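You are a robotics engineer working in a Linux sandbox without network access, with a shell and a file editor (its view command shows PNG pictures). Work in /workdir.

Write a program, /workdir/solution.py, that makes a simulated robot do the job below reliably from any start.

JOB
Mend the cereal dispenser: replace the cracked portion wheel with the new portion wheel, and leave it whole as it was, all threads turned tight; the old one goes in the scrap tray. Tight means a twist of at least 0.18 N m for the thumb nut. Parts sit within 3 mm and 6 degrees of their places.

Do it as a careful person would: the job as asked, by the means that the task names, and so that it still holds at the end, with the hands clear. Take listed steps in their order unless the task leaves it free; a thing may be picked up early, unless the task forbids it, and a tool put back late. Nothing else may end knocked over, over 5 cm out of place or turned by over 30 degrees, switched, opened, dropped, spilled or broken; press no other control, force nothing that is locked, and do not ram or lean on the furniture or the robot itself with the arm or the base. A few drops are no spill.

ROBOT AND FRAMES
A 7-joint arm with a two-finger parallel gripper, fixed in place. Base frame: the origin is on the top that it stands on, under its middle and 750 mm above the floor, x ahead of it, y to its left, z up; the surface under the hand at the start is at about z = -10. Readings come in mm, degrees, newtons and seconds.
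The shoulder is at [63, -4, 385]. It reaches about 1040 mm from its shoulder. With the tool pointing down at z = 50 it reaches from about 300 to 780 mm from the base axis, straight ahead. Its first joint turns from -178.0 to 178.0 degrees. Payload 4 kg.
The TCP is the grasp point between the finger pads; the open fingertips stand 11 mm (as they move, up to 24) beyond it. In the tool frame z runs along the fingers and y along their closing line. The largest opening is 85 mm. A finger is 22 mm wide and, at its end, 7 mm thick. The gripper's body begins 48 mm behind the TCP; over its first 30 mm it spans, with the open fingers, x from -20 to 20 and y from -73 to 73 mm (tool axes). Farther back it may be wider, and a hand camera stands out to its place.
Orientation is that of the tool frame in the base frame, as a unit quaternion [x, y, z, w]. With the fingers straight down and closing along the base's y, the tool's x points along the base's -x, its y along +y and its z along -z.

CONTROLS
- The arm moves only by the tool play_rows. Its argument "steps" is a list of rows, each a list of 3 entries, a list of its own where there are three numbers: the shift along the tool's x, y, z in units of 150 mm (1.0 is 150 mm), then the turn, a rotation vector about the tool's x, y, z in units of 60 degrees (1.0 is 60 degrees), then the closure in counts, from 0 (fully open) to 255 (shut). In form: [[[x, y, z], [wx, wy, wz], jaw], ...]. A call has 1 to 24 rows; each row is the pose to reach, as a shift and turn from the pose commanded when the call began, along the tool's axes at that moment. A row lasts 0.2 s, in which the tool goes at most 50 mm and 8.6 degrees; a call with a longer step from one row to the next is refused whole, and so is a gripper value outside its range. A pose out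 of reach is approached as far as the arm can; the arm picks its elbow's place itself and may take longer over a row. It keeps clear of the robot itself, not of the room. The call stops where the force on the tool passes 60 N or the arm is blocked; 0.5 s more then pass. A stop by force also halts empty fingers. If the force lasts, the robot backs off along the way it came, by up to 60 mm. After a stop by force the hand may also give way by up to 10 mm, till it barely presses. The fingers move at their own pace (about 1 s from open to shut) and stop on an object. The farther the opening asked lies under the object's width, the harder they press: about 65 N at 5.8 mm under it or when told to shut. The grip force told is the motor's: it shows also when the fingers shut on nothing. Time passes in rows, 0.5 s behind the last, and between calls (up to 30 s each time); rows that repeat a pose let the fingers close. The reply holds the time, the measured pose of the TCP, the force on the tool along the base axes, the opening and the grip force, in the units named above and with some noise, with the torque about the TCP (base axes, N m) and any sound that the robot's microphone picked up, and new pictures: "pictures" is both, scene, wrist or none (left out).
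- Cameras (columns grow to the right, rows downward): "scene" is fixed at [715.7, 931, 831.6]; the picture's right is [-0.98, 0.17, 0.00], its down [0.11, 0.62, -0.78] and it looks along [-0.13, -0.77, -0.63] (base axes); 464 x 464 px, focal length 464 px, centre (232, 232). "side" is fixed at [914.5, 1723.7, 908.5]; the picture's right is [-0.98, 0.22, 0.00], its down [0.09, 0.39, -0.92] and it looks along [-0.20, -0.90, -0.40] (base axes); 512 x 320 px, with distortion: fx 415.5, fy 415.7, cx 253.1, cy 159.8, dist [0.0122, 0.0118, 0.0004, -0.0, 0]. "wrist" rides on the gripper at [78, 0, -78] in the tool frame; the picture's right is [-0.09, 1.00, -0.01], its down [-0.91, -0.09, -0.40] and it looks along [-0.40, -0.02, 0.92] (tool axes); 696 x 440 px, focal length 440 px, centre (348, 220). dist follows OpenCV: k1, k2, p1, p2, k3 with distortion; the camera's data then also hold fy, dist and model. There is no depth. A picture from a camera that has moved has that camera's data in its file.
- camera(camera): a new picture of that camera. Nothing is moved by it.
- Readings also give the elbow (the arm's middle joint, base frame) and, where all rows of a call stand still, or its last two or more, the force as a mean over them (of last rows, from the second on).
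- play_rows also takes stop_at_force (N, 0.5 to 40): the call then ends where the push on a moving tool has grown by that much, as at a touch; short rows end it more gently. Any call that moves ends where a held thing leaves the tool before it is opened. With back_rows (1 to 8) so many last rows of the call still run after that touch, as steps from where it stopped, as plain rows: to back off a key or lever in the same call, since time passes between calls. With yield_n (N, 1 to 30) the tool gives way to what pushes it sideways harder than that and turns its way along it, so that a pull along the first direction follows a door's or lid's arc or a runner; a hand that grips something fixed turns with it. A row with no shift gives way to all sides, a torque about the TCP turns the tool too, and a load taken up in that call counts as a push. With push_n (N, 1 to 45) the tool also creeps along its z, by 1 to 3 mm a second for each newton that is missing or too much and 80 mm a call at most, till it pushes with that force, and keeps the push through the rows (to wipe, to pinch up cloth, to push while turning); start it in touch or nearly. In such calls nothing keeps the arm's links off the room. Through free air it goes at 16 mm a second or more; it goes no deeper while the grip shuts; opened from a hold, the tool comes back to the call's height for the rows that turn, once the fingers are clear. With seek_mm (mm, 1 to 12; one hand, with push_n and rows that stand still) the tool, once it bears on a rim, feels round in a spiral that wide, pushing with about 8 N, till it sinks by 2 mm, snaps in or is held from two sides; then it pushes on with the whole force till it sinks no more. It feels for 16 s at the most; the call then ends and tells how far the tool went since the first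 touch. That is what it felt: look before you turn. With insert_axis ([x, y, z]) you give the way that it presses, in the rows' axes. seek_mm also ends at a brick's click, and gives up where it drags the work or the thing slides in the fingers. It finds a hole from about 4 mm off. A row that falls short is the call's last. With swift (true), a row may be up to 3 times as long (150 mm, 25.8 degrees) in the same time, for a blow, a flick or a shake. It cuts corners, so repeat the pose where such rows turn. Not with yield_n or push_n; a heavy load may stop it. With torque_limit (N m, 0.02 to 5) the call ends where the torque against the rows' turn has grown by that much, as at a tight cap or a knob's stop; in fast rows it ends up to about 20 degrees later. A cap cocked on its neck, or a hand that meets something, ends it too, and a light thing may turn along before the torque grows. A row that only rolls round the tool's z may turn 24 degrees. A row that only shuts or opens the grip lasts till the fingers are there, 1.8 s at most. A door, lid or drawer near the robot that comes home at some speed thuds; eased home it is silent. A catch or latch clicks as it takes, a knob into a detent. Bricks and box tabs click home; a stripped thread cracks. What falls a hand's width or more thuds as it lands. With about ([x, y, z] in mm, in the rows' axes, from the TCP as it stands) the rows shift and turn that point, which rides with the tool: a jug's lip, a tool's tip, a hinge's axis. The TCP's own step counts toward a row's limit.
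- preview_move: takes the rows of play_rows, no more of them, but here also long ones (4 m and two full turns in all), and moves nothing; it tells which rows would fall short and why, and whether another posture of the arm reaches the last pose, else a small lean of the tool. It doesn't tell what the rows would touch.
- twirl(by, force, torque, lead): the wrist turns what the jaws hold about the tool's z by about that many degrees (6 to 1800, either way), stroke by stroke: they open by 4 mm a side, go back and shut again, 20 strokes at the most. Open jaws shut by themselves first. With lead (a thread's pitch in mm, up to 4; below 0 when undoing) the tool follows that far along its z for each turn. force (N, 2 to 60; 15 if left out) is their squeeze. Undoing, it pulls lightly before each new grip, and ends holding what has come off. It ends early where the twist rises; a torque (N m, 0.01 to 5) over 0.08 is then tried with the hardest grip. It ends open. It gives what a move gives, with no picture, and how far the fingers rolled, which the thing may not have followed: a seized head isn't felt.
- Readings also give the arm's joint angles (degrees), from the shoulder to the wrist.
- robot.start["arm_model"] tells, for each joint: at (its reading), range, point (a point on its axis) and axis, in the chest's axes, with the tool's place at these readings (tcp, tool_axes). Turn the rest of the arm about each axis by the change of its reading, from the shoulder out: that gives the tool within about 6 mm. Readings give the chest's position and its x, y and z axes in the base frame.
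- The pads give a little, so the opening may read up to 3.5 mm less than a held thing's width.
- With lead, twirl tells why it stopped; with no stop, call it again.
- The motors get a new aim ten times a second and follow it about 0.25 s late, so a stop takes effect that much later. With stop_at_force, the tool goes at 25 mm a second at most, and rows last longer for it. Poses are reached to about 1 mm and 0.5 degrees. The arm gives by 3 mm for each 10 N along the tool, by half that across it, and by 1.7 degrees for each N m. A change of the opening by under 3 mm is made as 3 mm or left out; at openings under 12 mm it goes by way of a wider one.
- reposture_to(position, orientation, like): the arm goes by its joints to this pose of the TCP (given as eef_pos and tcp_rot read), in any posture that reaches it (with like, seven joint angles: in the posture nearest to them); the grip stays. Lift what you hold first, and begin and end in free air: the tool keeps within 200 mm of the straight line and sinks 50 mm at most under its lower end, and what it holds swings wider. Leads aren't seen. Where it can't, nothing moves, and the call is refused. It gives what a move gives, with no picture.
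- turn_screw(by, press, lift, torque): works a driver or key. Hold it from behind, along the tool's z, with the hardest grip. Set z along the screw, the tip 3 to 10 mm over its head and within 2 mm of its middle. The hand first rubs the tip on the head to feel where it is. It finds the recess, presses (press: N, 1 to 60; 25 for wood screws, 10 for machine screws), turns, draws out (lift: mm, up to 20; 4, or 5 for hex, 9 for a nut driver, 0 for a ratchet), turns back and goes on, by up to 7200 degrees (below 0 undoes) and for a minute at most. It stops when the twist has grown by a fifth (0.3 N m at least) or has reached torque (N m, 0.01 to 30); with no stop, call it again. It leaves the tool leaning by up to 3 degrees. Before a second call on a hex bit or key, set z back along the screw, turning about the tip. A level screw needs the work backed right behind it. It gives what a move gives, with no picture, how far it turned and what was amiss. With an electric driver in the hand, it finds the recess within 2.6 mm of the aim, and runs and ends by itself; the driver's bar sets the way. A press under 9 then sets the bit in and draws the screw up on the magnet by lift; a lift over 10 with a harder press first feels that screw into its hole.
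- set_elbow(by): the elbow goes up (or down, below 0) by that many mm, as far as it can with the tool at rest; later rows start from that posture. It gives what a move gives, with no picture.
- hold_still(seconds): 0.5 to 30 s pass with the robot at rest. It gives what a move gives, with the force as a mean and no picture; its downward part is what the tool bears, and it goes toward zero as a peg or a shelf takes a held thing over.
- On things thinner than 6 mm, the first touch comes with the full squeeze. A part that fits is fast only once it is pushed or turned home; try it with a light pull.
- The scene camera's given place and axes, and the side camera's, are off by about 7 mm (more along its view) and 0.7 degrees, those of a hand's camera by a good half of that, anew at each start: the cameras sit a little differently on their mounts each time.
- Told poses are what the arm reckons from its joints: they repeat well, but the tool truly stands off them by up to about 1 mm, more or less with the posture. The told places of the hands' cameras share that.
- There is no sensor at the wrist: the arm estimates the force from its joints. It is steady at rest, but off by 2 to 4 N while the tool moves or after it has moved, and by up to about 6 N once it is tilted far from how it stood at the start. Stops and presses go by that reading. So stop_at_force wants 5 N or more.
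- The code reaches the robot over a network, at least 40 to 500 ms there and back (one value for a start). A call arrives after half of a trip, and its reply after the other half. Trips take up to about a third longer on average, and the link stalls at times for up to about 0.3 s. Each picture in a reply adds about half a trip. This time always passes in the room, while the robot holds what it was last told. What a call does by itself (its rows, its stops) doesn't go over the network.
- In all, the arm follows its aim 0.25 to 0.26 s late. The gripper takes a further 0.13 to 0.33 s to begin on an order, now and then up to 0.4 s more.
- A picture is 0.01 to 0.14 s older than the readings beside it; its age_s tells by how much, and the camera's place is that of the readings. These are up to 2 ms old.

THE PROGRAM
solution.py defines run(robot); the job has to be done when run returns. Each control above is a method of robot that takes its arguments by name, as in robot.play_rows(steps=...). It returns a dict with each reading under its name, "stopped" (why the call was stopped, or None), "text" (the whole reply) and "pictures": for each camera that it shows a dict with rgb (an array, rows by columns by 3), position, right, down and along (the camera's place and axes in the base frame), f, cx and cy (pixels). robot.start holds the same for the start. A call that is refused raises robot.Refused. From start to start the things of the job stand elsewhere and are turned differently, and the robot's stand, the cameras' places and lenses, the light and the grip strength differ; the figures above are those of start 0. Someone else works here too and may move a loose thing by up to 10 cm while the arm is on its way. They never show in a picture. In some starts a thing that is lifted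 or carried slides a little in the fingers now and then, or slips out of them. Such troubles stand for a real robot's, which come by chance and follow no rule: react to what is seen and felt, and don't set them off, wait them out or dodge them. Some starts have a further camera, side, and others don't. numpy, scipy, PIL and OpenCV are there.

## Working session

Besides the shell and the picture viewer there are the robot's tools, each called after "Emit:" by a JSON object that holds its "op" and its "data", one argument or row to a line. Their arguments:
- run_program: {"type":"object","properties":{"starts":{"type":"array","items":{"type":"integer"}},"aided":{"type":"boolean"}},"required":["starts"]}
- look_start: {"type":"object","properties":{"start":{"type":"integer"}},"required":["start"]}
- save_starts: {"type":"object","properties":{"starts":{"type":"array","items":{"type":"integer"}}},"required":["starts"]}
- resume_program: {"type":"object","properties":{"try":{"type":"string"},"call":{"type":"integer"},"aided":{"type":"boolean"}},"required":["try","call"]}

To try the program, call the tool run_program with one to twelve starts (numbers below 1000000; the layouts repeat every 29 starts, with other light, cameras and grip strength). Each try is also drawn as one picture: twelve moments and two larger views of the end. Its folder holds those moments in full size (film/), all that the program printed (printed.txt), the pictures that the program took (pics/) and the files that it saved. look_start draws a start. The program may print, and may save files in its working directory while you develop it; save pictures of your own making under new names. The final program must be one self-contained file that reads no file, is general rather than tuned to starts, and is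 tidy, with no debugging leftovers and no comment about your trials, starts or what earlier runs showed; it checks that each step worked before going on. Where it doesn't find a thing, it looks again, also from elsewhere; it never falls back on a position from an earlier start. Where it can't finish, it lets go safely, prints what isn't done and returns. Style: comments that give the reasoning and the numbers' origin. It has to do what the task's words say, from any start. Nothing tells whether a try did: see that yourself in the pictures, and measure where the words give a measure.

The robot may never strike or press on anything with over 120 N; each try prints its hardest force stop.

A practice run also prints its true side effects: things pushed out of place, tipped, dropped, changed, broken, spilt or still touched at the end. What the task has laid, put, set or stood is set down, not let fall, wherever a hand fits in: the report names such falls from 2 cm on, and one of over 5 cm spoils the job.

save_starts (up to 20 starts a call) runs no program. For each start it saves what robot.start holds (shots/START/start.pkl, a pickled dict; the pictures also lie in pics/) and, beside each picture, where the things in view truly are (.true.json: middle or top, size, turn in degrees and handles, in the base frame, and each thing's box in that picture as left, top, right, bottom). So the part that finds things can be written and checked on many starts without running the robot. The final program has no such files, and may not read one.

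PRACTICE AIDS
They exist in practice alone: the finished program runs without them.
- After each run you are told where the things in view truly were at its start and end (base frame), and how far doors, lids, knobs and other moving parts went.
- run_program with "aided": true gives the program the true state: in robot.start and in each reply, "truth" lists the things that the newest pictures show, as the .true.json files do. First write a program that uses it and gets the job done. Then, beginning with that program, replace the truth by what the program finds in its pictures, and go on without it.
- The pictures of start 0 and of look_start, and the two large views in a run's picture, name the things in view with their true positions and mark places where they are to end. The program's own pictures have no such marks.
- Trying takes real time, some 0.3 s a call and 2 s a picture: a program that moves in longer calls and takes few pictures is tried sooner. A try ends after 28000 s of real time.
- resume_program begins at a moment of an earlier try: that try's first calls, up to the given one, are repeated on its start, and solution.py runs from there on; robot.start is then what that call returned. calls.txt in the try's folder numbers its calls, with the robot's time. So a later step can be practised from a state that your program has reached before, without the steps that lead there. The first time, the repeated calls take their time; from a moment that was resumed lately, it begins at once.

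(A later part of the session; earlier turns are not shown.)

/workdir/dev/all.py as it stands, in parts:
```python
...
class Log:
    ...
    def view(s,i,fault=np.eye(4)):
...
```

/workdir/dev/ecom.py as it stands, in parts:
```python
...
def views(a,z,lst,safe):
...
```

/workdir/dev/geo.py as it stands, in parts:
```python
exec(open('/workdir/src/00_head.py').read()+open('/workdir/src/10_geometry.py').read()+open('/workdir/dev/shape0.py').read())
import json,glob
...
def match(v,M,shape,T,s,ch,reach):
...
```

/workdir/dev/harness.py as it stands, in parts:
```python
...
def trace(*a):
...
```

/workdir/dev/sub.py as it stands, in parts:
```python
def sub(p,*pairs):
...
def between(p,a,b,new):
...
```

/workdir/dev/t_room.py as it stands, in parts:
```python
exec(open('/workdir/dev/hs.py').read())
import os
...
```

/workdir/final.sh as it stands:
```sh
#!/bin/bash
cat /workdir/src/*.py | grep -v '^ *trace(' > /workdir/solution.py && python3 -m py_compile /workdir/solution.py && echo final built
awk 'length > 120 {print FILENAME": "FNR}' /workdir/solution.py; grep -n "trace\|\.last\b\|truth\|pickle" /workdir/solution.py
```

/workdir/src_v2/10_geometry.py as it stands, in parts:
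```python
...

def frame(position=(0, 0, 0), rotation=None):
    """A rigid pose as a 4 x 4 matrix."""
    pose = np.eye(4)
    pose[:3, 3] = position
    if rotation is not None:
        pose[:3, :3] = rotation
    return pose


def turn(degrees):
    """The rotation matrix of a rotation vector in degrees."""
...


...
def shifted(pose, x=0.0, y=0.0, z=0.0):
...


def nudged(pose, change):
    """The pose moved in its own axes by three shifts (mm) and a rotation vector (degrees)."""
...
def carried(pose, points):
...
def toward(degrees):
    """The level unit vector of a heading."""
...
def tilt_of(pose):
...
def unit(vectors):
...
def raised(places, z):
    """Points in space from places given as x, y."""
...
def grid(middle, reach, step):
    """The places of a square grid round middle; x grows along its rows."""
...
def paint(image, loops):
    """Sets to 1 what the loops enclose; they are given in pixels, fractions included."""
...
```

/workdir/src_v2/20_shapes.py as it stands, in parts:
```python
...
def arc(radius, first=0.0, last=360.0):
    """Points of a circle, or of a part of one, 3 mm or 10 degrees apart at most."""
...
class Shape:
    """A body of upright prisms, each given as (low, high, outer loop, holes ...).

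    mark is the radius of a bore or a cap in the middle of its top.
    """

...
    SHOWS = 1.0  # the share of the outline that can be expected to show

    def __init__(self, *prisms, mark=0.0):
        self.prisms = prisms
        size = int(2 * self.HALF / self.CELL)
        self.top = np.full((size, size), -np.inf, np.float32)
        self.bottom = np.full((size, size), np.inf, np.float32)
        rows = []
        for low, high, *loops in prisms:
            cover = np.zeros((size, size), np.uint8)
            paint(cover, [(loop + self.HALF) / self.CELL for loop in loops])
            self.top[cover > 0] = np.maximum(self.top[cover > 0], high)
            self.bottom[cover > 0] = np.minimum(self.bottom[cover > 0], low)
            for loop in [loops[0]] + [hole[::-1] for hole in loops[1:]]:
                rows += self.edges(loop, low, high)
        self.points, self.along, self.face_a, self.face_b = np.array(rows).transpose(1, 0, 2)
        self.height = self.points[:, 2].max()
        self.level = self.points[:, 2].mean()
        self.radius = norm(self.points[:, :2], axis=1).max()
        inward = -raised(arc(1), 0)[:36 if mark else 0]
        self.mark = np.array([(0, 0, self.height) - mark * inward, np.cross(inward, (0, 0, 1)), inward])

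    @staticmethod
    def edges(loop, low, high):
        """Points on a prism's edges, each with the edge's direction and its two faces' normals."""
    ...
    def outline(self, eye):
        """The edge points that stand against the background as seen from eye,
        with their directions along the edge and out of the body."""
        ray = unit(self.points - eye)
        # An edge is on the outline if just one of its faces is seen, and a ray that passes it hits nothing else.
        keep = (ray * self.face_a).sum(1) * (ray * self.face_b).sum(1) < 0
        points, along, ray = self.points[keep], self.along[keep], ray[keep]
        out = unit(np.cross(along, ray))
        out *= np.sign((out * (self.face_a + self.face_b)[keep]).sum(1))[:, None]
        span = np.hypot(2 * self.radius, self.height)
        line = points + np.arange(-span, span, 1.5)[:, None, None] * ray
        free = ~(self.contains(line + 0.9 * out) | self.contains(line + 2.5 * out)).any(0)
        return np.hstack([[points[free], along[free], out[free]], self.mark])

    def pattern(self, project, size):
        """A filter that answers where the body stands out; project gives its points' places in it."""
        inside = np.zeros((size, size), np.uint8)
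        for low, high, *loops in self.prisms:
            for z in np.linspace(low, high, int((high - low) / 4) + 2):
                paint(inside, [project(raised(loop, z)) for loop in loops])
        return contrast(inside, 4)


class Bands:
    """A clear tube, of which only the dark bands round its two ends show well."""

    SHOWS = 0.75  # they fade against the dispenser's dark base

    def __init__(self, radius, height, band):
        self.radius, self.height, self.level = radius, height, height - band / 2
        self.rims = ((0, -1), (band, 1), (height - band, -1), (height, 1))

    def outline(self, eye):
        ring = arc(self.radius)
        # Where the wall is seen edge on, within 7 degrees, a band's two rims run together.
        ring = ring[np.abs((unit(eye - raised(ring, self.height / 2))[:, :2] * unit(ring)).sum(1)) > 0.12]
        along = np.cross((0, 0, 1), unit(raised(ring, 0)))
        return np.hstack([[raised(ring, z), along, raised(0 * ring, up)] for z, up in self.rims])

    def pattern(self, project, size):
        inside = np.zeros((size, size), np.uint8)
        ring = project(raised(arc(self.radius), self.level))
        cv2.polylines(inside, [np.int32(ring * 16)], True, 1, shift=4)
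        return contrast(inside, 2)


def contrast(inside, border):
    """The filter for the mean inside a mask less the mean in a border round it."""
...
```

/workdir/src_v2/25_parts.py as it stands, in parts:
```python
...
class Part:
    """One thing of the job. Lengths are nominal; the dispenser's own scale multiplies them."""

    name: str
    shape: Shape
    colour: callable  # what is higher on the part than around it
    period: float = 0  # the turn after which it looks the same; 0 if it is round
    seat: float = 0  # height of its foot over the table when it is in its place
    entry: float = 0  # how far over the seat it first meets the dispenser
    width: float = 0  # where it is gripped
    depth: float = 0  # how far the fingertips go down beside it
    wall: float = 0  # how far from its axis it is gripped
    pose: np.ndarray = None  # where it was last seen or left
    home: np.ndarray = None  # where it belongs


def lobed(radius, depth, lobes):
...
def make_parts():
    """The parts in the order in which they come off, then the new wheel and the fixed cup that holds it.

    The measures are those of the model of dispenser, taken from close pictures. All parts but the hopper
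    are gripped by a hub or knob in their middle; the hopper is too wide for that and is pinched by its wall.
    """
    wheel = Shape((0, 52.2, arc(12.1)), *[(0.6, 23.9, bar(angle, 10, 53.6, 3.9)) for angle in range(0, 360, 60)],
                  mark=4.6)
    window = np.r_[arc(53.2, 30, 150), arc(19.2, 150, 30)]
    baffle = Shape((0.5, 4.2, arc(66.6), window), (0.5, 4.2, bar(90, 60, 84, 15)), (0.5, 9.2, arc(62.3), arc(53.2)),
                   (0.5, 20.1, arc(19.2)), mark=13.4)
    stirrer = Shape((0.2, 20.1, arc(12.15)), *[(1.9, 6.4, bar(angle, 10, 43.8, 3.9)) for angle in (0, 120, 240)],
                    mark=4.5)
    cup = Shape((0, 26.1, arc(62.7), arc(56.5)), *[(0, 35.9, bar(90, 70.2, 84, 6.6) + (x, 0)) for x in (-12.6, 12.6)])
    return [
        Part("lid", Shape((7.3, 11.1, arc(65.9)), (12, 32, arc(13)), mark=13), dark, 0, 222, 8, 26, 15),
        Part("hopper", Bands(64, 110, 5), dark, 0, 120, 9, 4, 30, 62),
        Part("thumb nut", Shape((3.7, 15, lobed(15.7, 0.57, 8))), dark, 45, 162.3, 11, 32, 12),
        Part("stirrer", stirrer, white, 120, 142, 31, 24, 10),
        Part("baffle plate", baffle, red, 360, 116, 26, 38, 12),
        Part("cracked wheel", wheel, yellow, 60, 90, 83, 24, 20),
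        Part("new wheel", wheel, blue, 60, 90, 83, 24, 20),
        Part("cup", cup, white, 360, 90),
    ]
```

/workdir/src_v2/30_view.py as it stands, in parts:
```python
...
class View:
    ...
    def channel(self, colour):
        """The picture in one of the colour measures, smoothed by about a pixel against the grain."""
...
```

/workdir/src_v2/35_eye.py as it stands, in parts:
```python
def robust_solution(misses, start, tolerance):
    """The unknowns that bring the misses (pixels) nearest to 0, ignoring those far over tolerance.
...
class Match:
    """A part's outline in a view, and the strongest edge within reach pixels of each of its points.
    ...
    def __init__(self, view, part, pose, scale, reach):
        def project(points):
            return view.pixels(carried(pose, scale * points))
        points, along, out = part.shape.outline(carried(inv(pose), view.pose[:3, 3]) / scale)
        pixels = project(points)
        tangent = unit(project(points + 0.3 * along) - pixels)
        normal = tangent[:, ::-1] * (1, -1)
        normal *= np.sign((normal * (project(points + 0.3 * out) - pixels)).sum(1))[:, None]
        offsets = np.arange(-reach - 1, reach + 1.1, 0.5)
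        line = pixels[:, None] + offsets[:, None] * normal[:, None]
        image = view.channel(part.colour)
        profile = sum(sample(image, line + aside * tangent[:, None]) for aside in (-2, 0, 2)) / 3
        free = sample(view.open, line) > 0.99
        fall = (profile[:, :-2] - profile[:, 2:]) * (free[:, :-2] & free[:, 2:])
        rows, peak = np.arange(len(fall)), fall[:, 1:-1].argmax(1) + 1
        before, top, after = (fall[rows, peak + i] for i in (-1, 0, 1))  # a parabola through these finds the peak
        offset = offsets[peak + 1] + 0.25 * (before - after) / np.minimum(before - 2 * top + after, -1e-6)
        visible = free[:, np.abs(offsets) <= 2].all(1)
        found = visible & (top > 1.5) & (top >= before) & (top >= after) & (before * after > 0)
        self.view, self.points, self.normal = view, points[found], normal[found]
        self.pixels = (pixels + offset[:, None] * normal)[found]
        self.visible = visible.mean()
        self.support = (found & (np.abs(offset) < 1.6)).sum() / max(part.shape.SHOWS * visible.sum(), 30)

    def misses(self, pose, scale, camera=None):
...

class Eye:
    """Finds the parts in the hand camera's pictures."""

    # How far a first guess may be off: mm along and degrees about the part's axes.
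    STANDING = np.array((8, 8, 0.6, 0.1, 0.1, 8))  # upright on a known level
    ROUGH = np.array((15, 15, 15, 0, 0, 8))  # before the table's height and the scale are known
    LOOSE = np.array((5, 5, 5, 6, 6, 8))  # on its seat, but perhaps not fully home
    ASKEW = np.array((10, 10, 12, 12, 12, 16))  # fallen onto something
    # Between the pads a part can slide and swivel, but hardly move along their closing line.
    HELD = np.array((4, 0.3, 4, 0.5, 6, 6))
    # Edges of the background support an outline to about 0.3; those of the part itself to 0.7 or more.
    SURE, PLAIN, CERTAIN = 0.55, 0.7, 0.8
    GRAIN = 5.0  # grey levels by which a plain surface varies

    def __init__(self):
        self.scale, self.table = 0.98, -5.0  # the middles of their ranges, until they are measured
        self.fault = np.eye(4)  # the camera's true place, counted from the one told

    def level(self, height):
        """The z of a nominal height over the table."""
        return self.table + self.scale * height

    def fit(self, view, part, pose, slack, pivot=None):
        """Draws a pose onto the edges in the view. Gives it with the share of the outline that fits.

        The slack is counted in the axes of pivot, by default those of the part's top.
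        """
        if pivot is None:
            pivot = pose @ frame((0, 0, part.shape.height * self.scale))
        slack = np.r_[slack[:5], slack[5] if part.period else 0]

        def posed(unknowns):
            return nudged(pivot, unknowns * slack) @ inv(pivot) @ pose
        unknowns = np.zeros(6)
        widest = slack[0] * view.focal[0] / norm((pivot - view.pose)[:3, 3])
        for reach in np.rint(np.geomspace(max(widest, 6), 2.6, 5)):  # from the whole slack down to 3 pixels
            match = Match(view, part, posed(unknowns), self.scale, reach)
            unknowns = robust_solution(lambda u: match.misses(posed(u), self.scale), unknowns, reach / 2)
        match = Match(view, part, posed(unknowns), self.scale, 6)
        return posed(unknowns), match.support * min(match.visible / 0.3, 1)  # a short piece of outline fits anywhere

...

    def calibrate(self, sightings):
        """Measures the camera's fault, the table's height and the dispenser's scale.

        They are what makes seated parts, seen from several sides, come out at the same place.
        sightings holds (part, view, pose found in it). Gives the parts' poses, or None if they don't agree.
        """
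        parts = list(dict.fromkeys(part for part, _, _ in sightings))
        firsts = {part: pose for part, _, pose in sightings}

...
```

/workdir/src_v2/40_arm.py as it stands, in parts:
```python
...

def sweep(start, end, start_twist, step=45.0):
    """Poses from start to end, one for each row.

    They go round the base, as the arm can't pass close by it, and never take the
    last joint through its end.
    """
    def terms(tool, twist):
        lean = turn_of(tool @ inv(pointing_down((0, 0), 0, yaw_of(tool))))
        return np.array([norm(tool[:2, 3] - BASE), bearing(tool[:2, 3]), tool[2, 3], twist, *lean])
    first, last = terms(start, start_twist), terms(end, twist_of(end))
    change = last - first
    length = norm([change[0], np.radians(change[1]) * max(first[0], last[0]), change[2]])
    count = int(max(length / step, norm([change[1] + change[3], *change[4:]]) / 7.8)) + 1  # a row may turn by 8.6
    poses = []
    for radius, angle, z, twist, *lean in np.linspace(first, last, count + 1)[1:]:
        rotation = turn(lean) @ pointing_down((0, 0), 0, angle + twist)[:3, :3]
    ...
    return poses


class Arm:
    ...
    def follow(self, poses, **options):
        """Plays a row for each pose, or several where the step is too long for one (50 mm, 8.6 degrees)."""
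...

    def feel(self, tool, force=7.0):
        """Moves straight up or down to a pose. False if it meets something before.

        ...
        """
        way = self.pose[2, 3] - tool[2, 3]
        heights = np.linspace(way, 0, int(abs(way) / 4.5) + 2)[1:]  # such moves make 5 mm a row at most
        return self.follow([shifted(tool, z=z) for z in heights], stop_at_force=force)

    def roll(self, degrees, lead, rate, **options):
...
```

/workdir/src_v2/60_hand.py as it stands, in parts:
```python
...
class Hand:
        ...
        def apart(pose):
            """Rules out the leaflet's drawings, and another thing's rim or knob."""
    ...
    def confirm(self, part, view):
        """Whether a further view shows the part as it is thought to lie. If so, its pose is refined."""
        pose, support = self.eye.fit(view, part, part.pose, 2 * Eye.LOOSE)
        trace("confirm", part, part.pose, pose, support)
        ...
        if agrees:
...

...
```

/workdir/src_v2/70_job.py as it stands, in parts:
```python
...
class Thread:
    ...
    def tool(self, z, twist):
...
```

```bash
cd /workdir && cat > /tmp/ed2.py <<'E'
import sys; sys.path.insert(0,'/workdir/dev')
from sub import *
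S='/workdir/src/'
# ---- shapes
sub(S+'20_shapes.py',
('''    mark is the radius of a bore or a cap in the middle of its top.
''','''    marks are the radii of a bore or a cap in the middle of its foot and of its top: 0 if there is none,
    below 0 if it has more of the part's colour than the part itself.
'''),
('    def __init__(self, *prisms, mark=0.0):\n        self.prisms = prisms\n','    def __init__(self, *prisms, marks=(0, 0)):\n        self.prisms, self.marks = prisms, marks\n'),
('''        inward = -raised(arc(1), 0)[:36 if mark else 0]
        self.mark = np.array([(0, 0, self.height) - mark * inward, np.cross(inward, (0, 0, 1)), inward])
''',''),
('''        return np.hstack([[points[free], along[free], out[free]], self.mark])
''','''        edges, ring = [[points[free], along[free], out[free]]], raised(arc(1), 0)
        for radius, z, up in zip(self.marks, (0, self.height), (-1, 1)):
            if radius and up * unit(eye - (0, 0, z))[2] > 0.3:
                edges.append([(0, 0, z) + abs(radius) * ring, np.cross(ring, (0, 0, 1)), -np.sign(radius) * ring])
        return np.hstack(edges)
'''),
('''                paint(inside, [project(raised(loop, z)) for loop in loops])
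        return contrast(inside, 4)
''','''                paint(inside, [project(raised(loop, z)) for loop in loops])
        return contrast(inside, 4)
'''),
('class Bands:\n','class Bands(Shape):\n'),
('''        self.radius, self.height, self.level = radius, height, height - band / 2
''','''        super().__init__((0, height, arc(radius), arc(radius - wall)))
        self.level = height - band / 2
'''),
('def __init__(self, radius, height, band):','def __init__(self, radius, height, wall, band):'))
sub(S+'25_parts.py',
('mark=4.6','marks=(4.6, 4.6)'),('mark=13.4','marks=(13.4, 13.4)'),('mark=4.5','marks=(4.5, 4.5)'),
('''    pose: np.ndarray = None''','''    spare: tuple = ()  # a further place to grip it by if it has fallen: x, y, z, the width along y, and a turn
    pose: np.ndarray = None'''))
between(S+'25_parts.py','    return [\n',None,'''    lid = Shape((0, 7.3, arc(59), arc(55)), (7.3, 11.1, arc(65.9)), (12, 32, arc(13)), marks=(0, 13))
    nut = Shape((0, 3.7, arc(9)), (3.7, 15, lobed(15.7, 0.57, 8)), marks=(-4.3, 0))
    return [
        Part("lid", lid, dark, 0, 222, 8, 26, 15, spare=(0, 57, 0, 4, 0)),  # its skirt
        Part("hopper", Bands(64, 110, 4, 5), dark, 0, 120, 9, 4, 30, wall=62),
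        Part("thumb nut", nut, dark, 45, 162.3, 11, 32, 12),
        Part("stirrer", stirrer, white, 120, 142, 31, 24, 11.5, spare=(32, 0, 4, 4, 0)),  # an arm
        Part("baffle plate", baffle, red, 360, 116, 26, 38, 12, spare=(78, 0, 2, 15, 90)),  # its tab
        Part("cracked wheel", wheel, yellow, 60, 90, 83, 24, 22, spare=(40, 0, 10, 4, 0)),  # a vane
        Part("new wheel", wheel, blue, 60, 90, 83, 24, 22, spare=(40, 0, 10, 4, 0)),
        Part("cup", cup, white, 360, 90),
    ]
''')
# ---- eye
sub(S+'35_eye.py',
('''        self.visible = visible.mean()
        self.support = (found & (np.abs(offset) < 1.6)).sum() / max(part.shape.SHOWS * visible.sum(), 30)
''','''        self.length = max(part.shape.SHOWS * max(visible.sum(), 0.3 * len(points)), 30)  # a short piece fits anywhere
        self.support = (found & (np.abs(offset) < 1.6)).sum() / self.length
'''),
('''    ASKEW = np.array((10, 10, 12, 12, 12, 16))  # fallen onto something
''','''    FALLEN = np.array((8, 8, 8, 15, 15, 15))  # in any attitude
'''))
between(S+'35_eye.py','    def fit(self, view,','    def calibrate(','''    def centre(self, part, pose):
        return pose[:3, 3] + pose[:3, 2] * self.scale * part.shape.level

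    def lowest(self, part, pose):
        return carried(pose, self.scale * part.shape.points)[:, 2].min()

    def resting(self, part, rotation, place, z):
        """The pose of a part that is turned like that, with its centre over the place and its lowest point at z."""
        pose = frame(rotation=rotation)
        return shifted(pose, *(place - self.centre(part, pose)[:2]), z - self.lowest(part, pose))

    def fit(self, views, part, pose, slack, pivot=None):
        """Draws a pose onto the edges in the views. Gives it with its Match in each of them.

        The slack is counted in the axes of pivot, by default those of the part's top.
        """
        if pivot is None:
            pivot = pose @ frame((0, 0, part.shape.height * self.scale))
        slack = np.r_[slack[:5], slack[5] if part.period else 0]

        def posed(unknowns):
            return nudged(pivot, unknowns * slack) @ inv(pivot) @ pose

        def misses(unknowns):
            return np.concatenate([match.misses(posed(unknowns), self.scale) for match in matches])
        unknowns = np.zeros(6)
        widest = slack[0] * views[0].focal[0] / norm((pivot - views[0].pose)[:3, 3])
        for reach in np.rint(np.geomspace(max(widest, 6), 2.6, 5)):  # from the whole slack down to 3 pixels
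            matches = [Match(view, part, posed(unknowns), self.scale, reach) for view in views]
            unknowns = robust_solution(misses, unknowns, reach / 2)
        return posed(unknowns), [Match(view, part, posed(unknowns), self.scale, 6) for view in views]

    def refine(self, view, part, pose, slack, pivot=None):
        """A fit in one view. Gives the pose with its support."""
        pose, (match,) = self.fit([view], part, pose, slack, pivot)
        return pose, match.support

    def likeness(self, view, part, poses, middle, reach):
        """For each pose at middle, a map of how well the part's colour fills its shape if it is shifted from there.

        It is a correlation from -1 to 1, so that a pale part counts as much as bold clutter.
        """
        eye, level = view.pose[:3, 3], np.mean([self.centre(part, pose)[2] for pose in poses])
        margin = int(part.shape.radius / self.CELL + 15)
        cells = grid(middle, reach + margin * self.CELL, self.CELL)
        image = view.level(view.channel(part.colour), cells, level)
        seen = view.level(view.open, cells, level) > 0.99
        image[~seen] = np.median(image[seen]) if seen.any() else 0

        def project(pose, points):
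            ray = carried(pose, self.scale * points) - eye
            return (eye[:2] + ray[:, :2] * (level - eye[2]) / ray[:, 2:] - middle) / self.CELL + margin
        for pose in poses:
            pattern = part.shape.pattern(partial(project, pose), 2 * margin + 1) / 2
            mean, square = (cv2.filter2D(image ** power, -1, np.abs(pattern)) for power in (1, 2))
            score = cv2.filter2D(image, -1, pattern) / np.sqrt(square - mean ** 2 + self.GRAIN ** 2)
            yield score[margin:-margin, margin:-margin]

    def guesses(self, views, part, rotations, middle, levels, reach, each=1):
        """First guesses for a fit: the poses of the greatest likeness, at most each of them for one place."""
        shifts, peaks, taken = grid((0, 0), reach, self.CELL), [], []
        for z in levels:
            poses = [self.resting(part, rotation, middle, z) for rotation in rotations]
            for pose, *scores in zip(poses, *(self.likeness(view, part, poses, middle, reach) for view in views)):
                score = np.mean(scores, axis=0)
                top = (score > 0.1) & (score == cv2.dilate(score, np.ones((15, 15))))
                peaks += [peak + (pose,) for peak in zip(score[top], shifts[top]) if norm(peak[1]) <= reach]
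        peaks.sort(key=lambda peak: -peak[0])
        for score, shift, pose in peaks:
            if len(taken) == 40 or score < 0.4 * peaks[0][0]:
                break
            if sum(norm(shift - other) < 15 for other in taken) < each:
                taken.append(shift)
                yield shifted(pose, *shift)

    def find(self, view, part, middle, z, reach, slack=STANDING, least=SURE, possible=lambda pose: True):
        """The part's pose if it shows within reach of middle with its lowest point near z, else None."""
        levels = z + slack[2] * np.array((0, -1.5, 1.5) if slack is self.ROUGH else (0,))
        best, rotations = None, attitudes(part, slack is self.FALLEN)
        for guess in self.guesses([view], part, rotations, middle, levels, reach, 1 if slack is self.STANDING else 3):
            pose, support = self.refine(view, part, guess, slack)
            if support > least and possible(pose):
                best, least = pose, support
            if least > self.CERTAIN:
                break
        return best

    def make_out(self, views, part, pose):
        """How a part lies that has been glimpsed at that pose, from views from several sides; None if it isn't there.

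        Upright and upside down can both fit fairly well, so the pose that explains the most edges is taken.
        The worst view is left out, as the dispenser may be in its way.
        """
        middle, levels = self.centre(part, pose)[:2], self.lowest(part, pose) + np.array((0, -18, 18))
        fits = []
        for guess in self.guesses(views, part, attitudes(part, True), middle, levels, 30, each=40):
            pose, matches = self.fit(views, part, guess, self.FALLEN)
            matches = sorted(matches, key=lambda match: match.support)[1:]
            fits.append((sum((match.support - self.SURE) * match.length for match in matches), pose))
        evidence, pose = max(fits, key=lambda fit: fit[0], default=(0, None))
        trace("make_out", part, evidence, pose)
        return pose if evidence > 0 else None

''')
sub(S+'35_eye.py',('''    GRAIN = 5.0  # grey levels by which a plain surface varies
''','''    GRAIN = 5.0  # grey levels by which a plain surface varies
    CELL = 2.0  # of the maps that are searched: half the thickness of a vane
'''),
('''class Eye:
''','''def attitudes(part, fallen):
    """The rotations in which a part is looked for: upright ones, or else all of them, about 30 degrees apart."""
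    spins = np.arange(0, max(part.period, 1), 20 if fallen else 7.5)
    tilts = [tilt * toward(angle) for tilt in (range(0, 181, 30) if fallen else (0,))
             for angle in np.linspace(0, 360, int(1 + 11 * np.sin(np.radians(tilt))), endpoint=False)]
    return [turn((*tilt, 0)) @ turn((0, 0, spin)) for tilt in tilts for spin in spins]


class Eye:
'''))
for f in ('60_hand.py','70_job.py'):
    s=open(S+f).read(); open(S+f,'w').write(s.replace('self.eye.fit(','self.eye.refine('))
# ---- arm
sub(S+'40_arm.py',
('Moves straight up or down to a pose.','Moves in a straight line to a pose.'),
('''        way = self.pose[2, 3] - tool[2, 3]
        heights = np.linspace(way, 0, int(abs(way) / 4.5) + 2)[1:]  # such moves make 5 mm a row at most
        return self.follow([shifted(tool, z=z) for z in heights], stop_at_force=force)
''','''        back = along * ((self.pose - tool)[:3, 3] @ along)
        shifts = np.linspace(back, 0, int(norm(back) / 4.5) + 2)[1:]  # such moves make 5 mm a row at most
        return self.follow([shifted(tool, *shift) for shift in shifts], stop_at_force=force)
'''),
('def feel(self, tool, force=7.0):','def feel(self, tool, force=7.0, along=UP):'),
('Moves in a straight line to a pose.','Moves to a pose along a line.'),
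('''def sweep(start''','''def lean_of(tool):
    return 180 - tilt_of(tool)


def sweep(start'''))
sub(S+'10_geometry.py',('def frame(position','UP = np.array([0.0, 0.0, 1.0])\n\n\ndef frame(position'))
E
python3 /tmp/ed2.py && grep -n "askew\|ASKEW\|confirm\|\.visible\|could_bear" src/*.py | cut -c1-140
```

```text
src/50_table.py:78:    def could_bear(self, pose, radius):
src/60_hand.py:67:    def spot(self, part, view, middle, reach, least=Eye.PLAIN, askew=False):
src/60_hand.py:68:        """Notes the part's pose if the view shows it at a free place or on its seat, standing or else askew."""
src/60_hand.py:71:            gaps = [norm(pose[:2, 3] - other) - (10 if askew else 0.7 * radius)
src/60_hand.py:73:            return min(gaps) > 10 and self.table.could_bear(pose, part.shape.radius)
src/60_hand.py:78:        z, slack = (ground + 18, Eye.ASKEW) if askew else (ground, Eye.STANDING)  # 18 is half a low thing's height
src/60_hand.py:81:            slack = Eye.ASKEW if askew else Eye.LOOSE
src/60_hand.py:96:    def confirm(self, part, view):
src/60_hand.py:99:        trace("confirm", part, part.pose, pose, support)
src/60_hand.py:108:        A part is far more likely to stand than to lie askew, so two views are tried for that first.
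src/60_hand.py:112:            for askew, (view, middle) in product((False, True), pair):
src/60_hand.py:113:                if self.spot(part, view, middle, 260, askew=askew):
src/60_hand.py:116:                    if self.spot(part, closer, place, 20) or self.confirm(part, closer):
src/60_hand.py:228:        askew = tilt_of(expected) > 5 or expected[2, 3] > self.table.ground(place) + 4
src/60_hand.py:229:        if not (askew and self.confirm(part, view)) and not self.spot(part, view, place, 110, Eye.SURE):
```

```bash
cd /workdir && ls && wc -l src/*.py src_v2/*.py final_v1.py && cat build.sh final.sh && cp final_v1.py solution.py
```

```text
__pycache__
build.sh
dev
final.sh
final_v1.py
pics
runs
shots
solution.py
src
src_v1
src_v2
start0
summ.py
summ2.py
v
    26 src/00_head.py
   102 src/10_geometry.py
   121 src/20_shapes.py
    74 src/25_parts.py
    80 src/30_view.py
   222 src/35_eye.py
   163 src/40_arm.py
    99 src/50_table.py
   418 src/60_hand.py
   316 src/70_job.py
    26 src_v2/00_head.py
    99 src_v2/10_geometry.py
   117 src_v2/20_shapes.py
    71 src_v2/25_parts.py
    80 src_v2/30_view.py
   174 src_v2/35_eye.py
   159 src_v2/40_arm.py
    99 src_v2/50_table.py
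   418 src_v2/60_hand.py
   316 src_v2/70_job.py
  1542 final_v1.py
  4722 total
#!/bin/bash
# dev build: sources + harness (+ optional extra line)
cat /workdir/src/*.py /workdir/dev/harness.py > /workdir/solution.py && echo "$1" >> /workdir/solution.py && python3 -m py_compile /workdir/solution.py && echo built
#!/bin/bash
cat /workdir/src/*.py | grep -v '^ *trace(' > /workdir/solution.py && python3 -m py_compile /workdir/solution.py && echo final built
awk 'length > 120 {print FILENAME": "FNR}' /workdir/solution.py; grep -n "trace\|\.last\b\|truth\|pickle" /workdir/solution.py
```

```bash
cd /workdir && cat src/00_head.py src/10_geometry.py src/20_shapes.py src/25_parts.py
```

```text
"""Mends the cereal dispenser.

The dispenser is a stack round one upright spindle: portion wheel, baffle plate, stirrer and thumb nut,
with the hopper and its lid over them. The stack is taken down onto bare places of the table, the cracked
wheel is stood in the scrap tray, and the stack is built up again on the new wheel.

- Finding: the room's cameras only hint at the dispenser's place. Everything is measured with the hand's
  camera, by fitting the parts' outlines to the edges in its pictures. Its own mounting error, the table's
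  height and the dispenser's size come from seeing the same parts from several sides.
- Handling: a loose part is looked at again just before it is gripped, as someone may have moved it, and
  again in the fingers before it is seated, as it may have slid. Parts are lowered by touch.
- Checking: the opening tells whether a part is held, a picture whether it sits, a pull whether the nut
  is on its thread, and the torque whether it is tight. A step that fails is begun again with a search.

Lengths are in mm, angles in degrees, poses are 4 x 4 matrices in the base frame unless said otherwise.
"""

from contextlib import suppress
from dataclasses import dataclass
from functools import partial
from itertools import chain, islice, product

import cv2
import numpy as np
from numpy.linalg import inv, norm
from scipy.spatial.transform import Rotation


# ---------------------------------------------------------------- geometry

UP = np.array([0.0, 0.0, 1.0])


def frame(position=(0, 0, 0), rotation=None):
    """A rigid pose as a 4 x 4 matrix."""
    pose = np.eye(4)
    pose[:3, 3] = position
    if rotation is not None:
        pose[:3, :3] = rotation
    return pose


def turn(degrees):
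    """The rotation matrix of a rotation vector in degrees."""
    return Rotation.from_rotvec(np.radians(degrees)).as_matrix()


def turn_of(rotation):
    """The rotation vector, in degrees, of a rotation matrix or a pose."""
    return np.degrees(Rotation.from_matrix(rotation[:3, :3]).as_rotvec())


def upright(xy, z, yaw=0.0):
    """The pose of a thing that stands with its foot at the height z."""
    return frame((xy[0], xy[1], z), turn((0, 0, yaw)))


def pointing_down(xy, z, yaw):
    """The pose of the tool with its fingers down and its camera toward the heading yaw."""
    return upright(xy, z, yaw) @ frame(rotation=turn((180, 0, 0)))


def shifted(pose, x=0.0, y=0.0, z=0.0):
    """The pose moved along the base's axes."""
    return frame((x, y, z)) @ pose


def nudged(pose, change):
    """The pose moved in its own axes by three shifts (mm) and a rotation vector (degrees)."""
    return pose @ frame(change[:3], turn(change[3:6]))


def change_of(start, end):
    """The nudge that takes one pose to another."""
    step = inv(start) @ end
    return np.r_[step[:3, 3], turn_of(step)]


def carried(pose, points):
    """Points that are given in the pose's own axes, in the frame that the pose is given in."""
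    return points @ pose[:3, :3].T + pose[:3, 3]


def heading(vector):
    return float(np.degrees(np.arctan2(vector[1], vector[0])))


def toward(degrees):
    """The level unit vector of a heading."""
    angle = np.radians(degrees)
    return np.stack([np.cos(angle), np.sin(angle)], axis=-1)


def yaw_of(pose):
    return heading(pose[:, 0])


def tilt_of(pose):
    return float(np.degrees(np.arccos(np.clip(pose[2, 2], -1, 1))))


def wrapped(angle, period=360.0):
    """The angle, brought within half a period of 0."""
    return (angle + period / 2) % period - period / 2


def unit(vectors):
    return vectors / np.maximum(norm(vectors, axis=-1, keepdims=True), 1e-9)


def raised(places, z):
    """Points in space from places given as x, y."""
    return np.concatenate([places, np.full((*np.shape(places)[:-1], 1), z)], axis=-1)


def grid(middle, reach, step):
    """The places of a square grid round middle; x grows along its rows."""
    line = np.arange(-(reach // step), reach // step + 1) * step
    return np.stack(np.meshgrid(line, line), axis=-1) + np.asarray(middle)[:2]


def outlines(mask):
    return cv2.findContours(np.uint8(mask), cv2.RETR_EXTERNAL, cv2.CHAIN_APPROX_NONE)[0]


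def paint(image, loops):
    """Sets to 1 what the loops enclose; they are given in pixels, fractions included."""
    cv2.fillPoly(image, [np.int32(np.clip(loop, -1e5, 1e5) * 16) for loop in loops], 1, shift=4)


# ---------------------------------------------------------------- the parts

def arc(radius, first=0.0, last=360.0):
    """Points of a circle, or of a part of one, 3 mm or 10 degrees apart at most."""
    sweep = abs(last - first)
    count = max(int(sweep / 10), int(np.radians(sweep) * radius / 3))
    return radius * toward(np.linspace(first, last, count, endpoint=sweep < 360))


def bar(angle, near, far, width):
    """A rectangle that runs outward along the heading angle."""
    corners = np.array([(near, -width / 2), (far, -width / 2), (far, width / 2), (near, width / 2)])
    return corners @ turn((0, 0, angle))[:2, :2].T


class Shape:
    """A body of upright prisms, each given as (low, high, outer loop, holes ...).

    marks are the radii of a bore or a cap in the middle of its foot and of its top: 0 if there is none,
    below 0 if it has more of the part's colour than the part itself.
    """

    CELL, HALF = 0.5, 100.0  # the maps of its top and bottom: a close picture's pixel, and room for the widest part
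    SHOWS = 1.0  # the share of the outline that can be expected to show

    def __init__(self, *prisms, marks=(0, 0)):
        self.prisms, self.marks = prisms, marks
        size = int(2 * self.HALF / self.CELL)
        self.top = np.full((size, size), -np.inf, np.float32)
        self.bottom = np.full((size, size), np.inf, np.float32)
        rows = []
        for low, high, *loops in prisms:
            cover = np.zeros((size, size), np.uint8)
            paint(cover, [(loop + self.HALF) / self.CELL for loop in loops])
            self.top[cover > 0] = np.maximum(self.top[cover > 0], high)
            self.bottom[cover > 0] = np.minimum(self.bottom[cover > 0], low)
            for loop in [loops[0]] + [hole[::-1] for hole in loops[1:]]:
                rows += self.edges(loop, low, high)
        self.points, self.along, self.face_a, self.face_b = np.array(rows).transpose(1, 0, 2)
        self.height = self.points[:, 2].max()
        self.level = self.points[:, 2].mean()
        self.radius = norm(self.points[:, :2], axis=1).max()

    @staticmethod
    def edges(loop, low, high):
        """Points on a prism's edges, each with the edge's direction and its two faces' normals."""
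        sides = np.roll(loop, -1, axis=0) - loop
        along = raised(unit(sides), 0)
        out = np.cross(along, (0, 0, 1))
        rows = []
        for i, (corner, side) in enumerate(zip(loop, sides)):
            count = max(1, int(norm(side) / 2))
            for share in (np.arange(count) + 0.5) / count:
                for z, up in ((low, -1), (high, 1)):
                    rows.append(((*(corner + share * side), z), along[i], out[i], (0, 0, up)))
            for z in np.arange(low + 2, high - 1.9, 2):
                rows.append(((*corner, z), (0, 0, 1), out[i - 1], out[i]))
        return rows

    def contains(self, points):
        cell = np.rint((points[..., :2] + self.HALF) / self.CELL)
        column, row = np.moveaxis(np.clip(cell, 0, len(self.top) - 1).astype(int), -1, 0)
        return (self.bottom[row, column] < points[..., 2]) & (points[..., 2] < self.top[row, column])

    def outline(self, eye):
        """The edge points that stand against the background as seen from eye,
        with their directions along the edge and out of the body."""
        ray = unit(self.points - eye)
        # An edge is on the outline if just one of its faces is seen, and a ray that passes it hits nothing else.
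        keep = (ray * self.face_a).sum(1) * (ray * self.face_b).sum(1) < 0
        points, along, ray = self.points[keep], self.along[keep], ray[keep]
        out = unit(np.cross(along, ray))
        out *= np.sign((out * (self.face_a + self.face_b)[keep]).sum(1))[:, None]
        span = np.hypot(2 * self.radius, self.height)
        line = points + np.arange(-span, span, 1.5)[:, None, None] * ray
        free = ~(self.contains(line + 0.9 * out) | self.contains(line + 2.5 * out)).any(0)
        edges, ring = [[points[free], along[free], out[free]]], raised(arc(1), 0)
        for radius, z, up in zip(self.marks, (0, self.height), (-1, 1)):
            if radius and up * unit(eye - (0, 0, z))[2] > 0.3:
                edges.append([(0, 0, z) + abs(radius) * ring, np.cross(ring, (0, 0, 1)), -np.sign(radius) * ring])
        return np.hstack(edges)

    def pattern(self, project, size):
        """A filter that answers where the body stands out; project gives its points' places in it."""
        inside = np.zeros((size, size), np.uint8)
        for low, high, *loops in self.prisms:
            for z in np.linspace(low, high, int((high - low) / 4) + 2):
                paint(inside, [project(raised(loop, z)) for loop in loops])
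        return contrast(inside, 4)


class Bands(Shape):
    """A clear tube, of which only the dark bands round its two ends show well."""

    SHOWS = 0.75  # they fade against the dispenser's dark base

    def __init__(self, radius, height, wall, band):
        super().__init__((0, height, arc(radius), arc(radius - wall)))
        self.level = height - band / 2
        self.rims = ((0, -1), (band, 1), (height - band, -1), (height, 1))

    def outline(self, eye):
        ring = arc(self.radius)
        # Where the wall is seen edge on, within 7 degrees, a band's two rims run together.
        ring = ring[np.abs((unit(eye - raised(ring, self.height / 2))[:, :2] * unit(ring)).sum(1)) > 0.12]
        along = np.cross((0, 0, 1), unit(raised(ring, 0)))
        return np.hstack([[raised(ring, z), along, raised(0 * ring, up)] for z, up in self.rims])

    def pattern(self, project, size):
        inside = np.zeros((size, size), np.uint8)
        ring = project(raised(arc(self.radius), self.level))
        cv2.polylines(inside, [np.int32(ring * 16)], True, 1, shift=4)
        return contrast(inside, 2)


def contrast(inside, border):
    """The filter for the mean inside a mask less the mean in a border round it."""
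    around = cv2.dilate(inside, np.ones((3, 3), np.uint8), iterations=border) - inside
    return np.float32(inside / inside.sum() - around / around.sum())


# Each of these is higher on things of its colour. Only steps in them are used, so the light hardly matters.

def dark(rgb):
    return -rgb.max(-1)


def white(rgb):
    return rgb.min(-1)


def red(rgb):
    return rgb[..., 0] - (rgb[..., 1] + rgb[..., 2]) / 2


def blue(rgb):
    return rgb[..., 2] - rgb[..., 0]


def yellow(rgb):
    """The last term sets it off against the red tray."""
    return rgb[..., :2].min(-1) - rgb[..., 2] - np.maximum(rgb[..., 0] - 1.5 * rgb[..., 1], 0) / 2


@dataclass(eq=False)
class Part:
    """One thing of the job. Lengths are nominal; the dispenser's own scale multiplies them."""

    name: str
    shape: Shape
    colour: callable  # what is higher on the part than around it
    period: float = 0  # the turn after which it looks the same; 0 if it is round
    seat: float = 0  # height of its foot over the table when it is in its place
    entry: float = 0  # how far over the seat it first meets the dispenser
    width: float = 0  # where it is gripped
    depth: float = 0  # how far the fingertips go down beside it
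    wall: float = 0  # how far from its axis it is gripped
    spare: tuple = ()  # a further place to grip it by if it has fallen: x, y, z, the width along y, and a turn
    pose: np.ndarray = None  # where it was last seen or left
    home: np.ndarray = None  # where it belongs


def lobed(radius, depth, lobes):
    angles = np.arange(0, 360, 5)
    return (radius + depth * np.cos(np.radians(lobes * angles)))[:, None] * toward(angles)


def make_parts():
    """The parts in the order in which they come off, then the new wheel and the fixed cup that holds it.

    The measures are those of the model of dispenser, taken from close pictures. All parts but the hopper
    are gripped by a hub or knob in their middle; the hopper is too wide for that and is pinched by its wall.
    """
    wheel = Shape((0, 52.2, arc(12.1)), *[(0.6, 23.9, bar(angle, 10, 53.6, 3.9)) for angle in range(0, 360, 60)],
                  marks=(4.6, 4.6))
    window = np.r_[arc(53.2, 30, 150), arc(19.2, 150, 30)]
    baffle = Shape((0.5, 4.2, arc(66.6), window), (0.5, 4.2, bar(90, 60, 84, 15)), (0.5, 9.2, arc(62.3), arc(53.2)),
                   (0.5, 20.1, arc(19.2)), marks=(13.4, 13.4))
    stirrer = Shape((0.2, 20.1, arc(12.15)), *[(1.9, 6.4, bar(angle, 10, 43.8, 3.9)) for angle in (0, 120, 240)],
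                    marks=(4.5, 4.5))
    cup = Shape((0, 26.1, arc(62.7), arc(56.5)), *[(0, 35.9, bar(90, 70.2, 84, 6.6) + (x, 0)) for x in (-12.6, 12.6)])
    lid = Shape((0, 7.3, arc(59), arc(55)), (7.3, 11.1, arc(65.9)), (12, 32, arc(13)), marks=(0, 13))
    nut = Shape((0, 3.7, arc(9)), (3.7, 15, lobed(15.7, 0.57, 8)), marks=(-4.3, 0))
    return [
        Part("lid", lid, dark, 0, 222, 8, 26, 15, spare=(0, 57, 0, 4, 0)),  # its skirt
        Part("hopper", Bands(64, 110, 4, 5), dark, 0, 120, 9, 4, 30, wall=62),
        Part("thumb nut", nut, dark, 45, 162.3, 11, 32, 12),
        Part("stirrer", stirrer, white, 120, 142, 31, 24, 11.5, spare=(32, 0, 4, 4, 0)),  # an arm
        Part("baffle plate", baffle, red, 360, 116, 26, 38, 12, spare=(78, 0, 2, 15, 90)),  # its tab
        Part("cracked wheel", wheel, yellow, 60, 90, 83, 24, 22, spare=(40, 0, 10, 4, 0)),  # a vane
        Part("new wheel", wheel, blue, 60, 90, 83, 24, 22, spare=(40, 0, 10, 4, 0)),
        Part("cup", cup, white, 360, 90),
    ]
```

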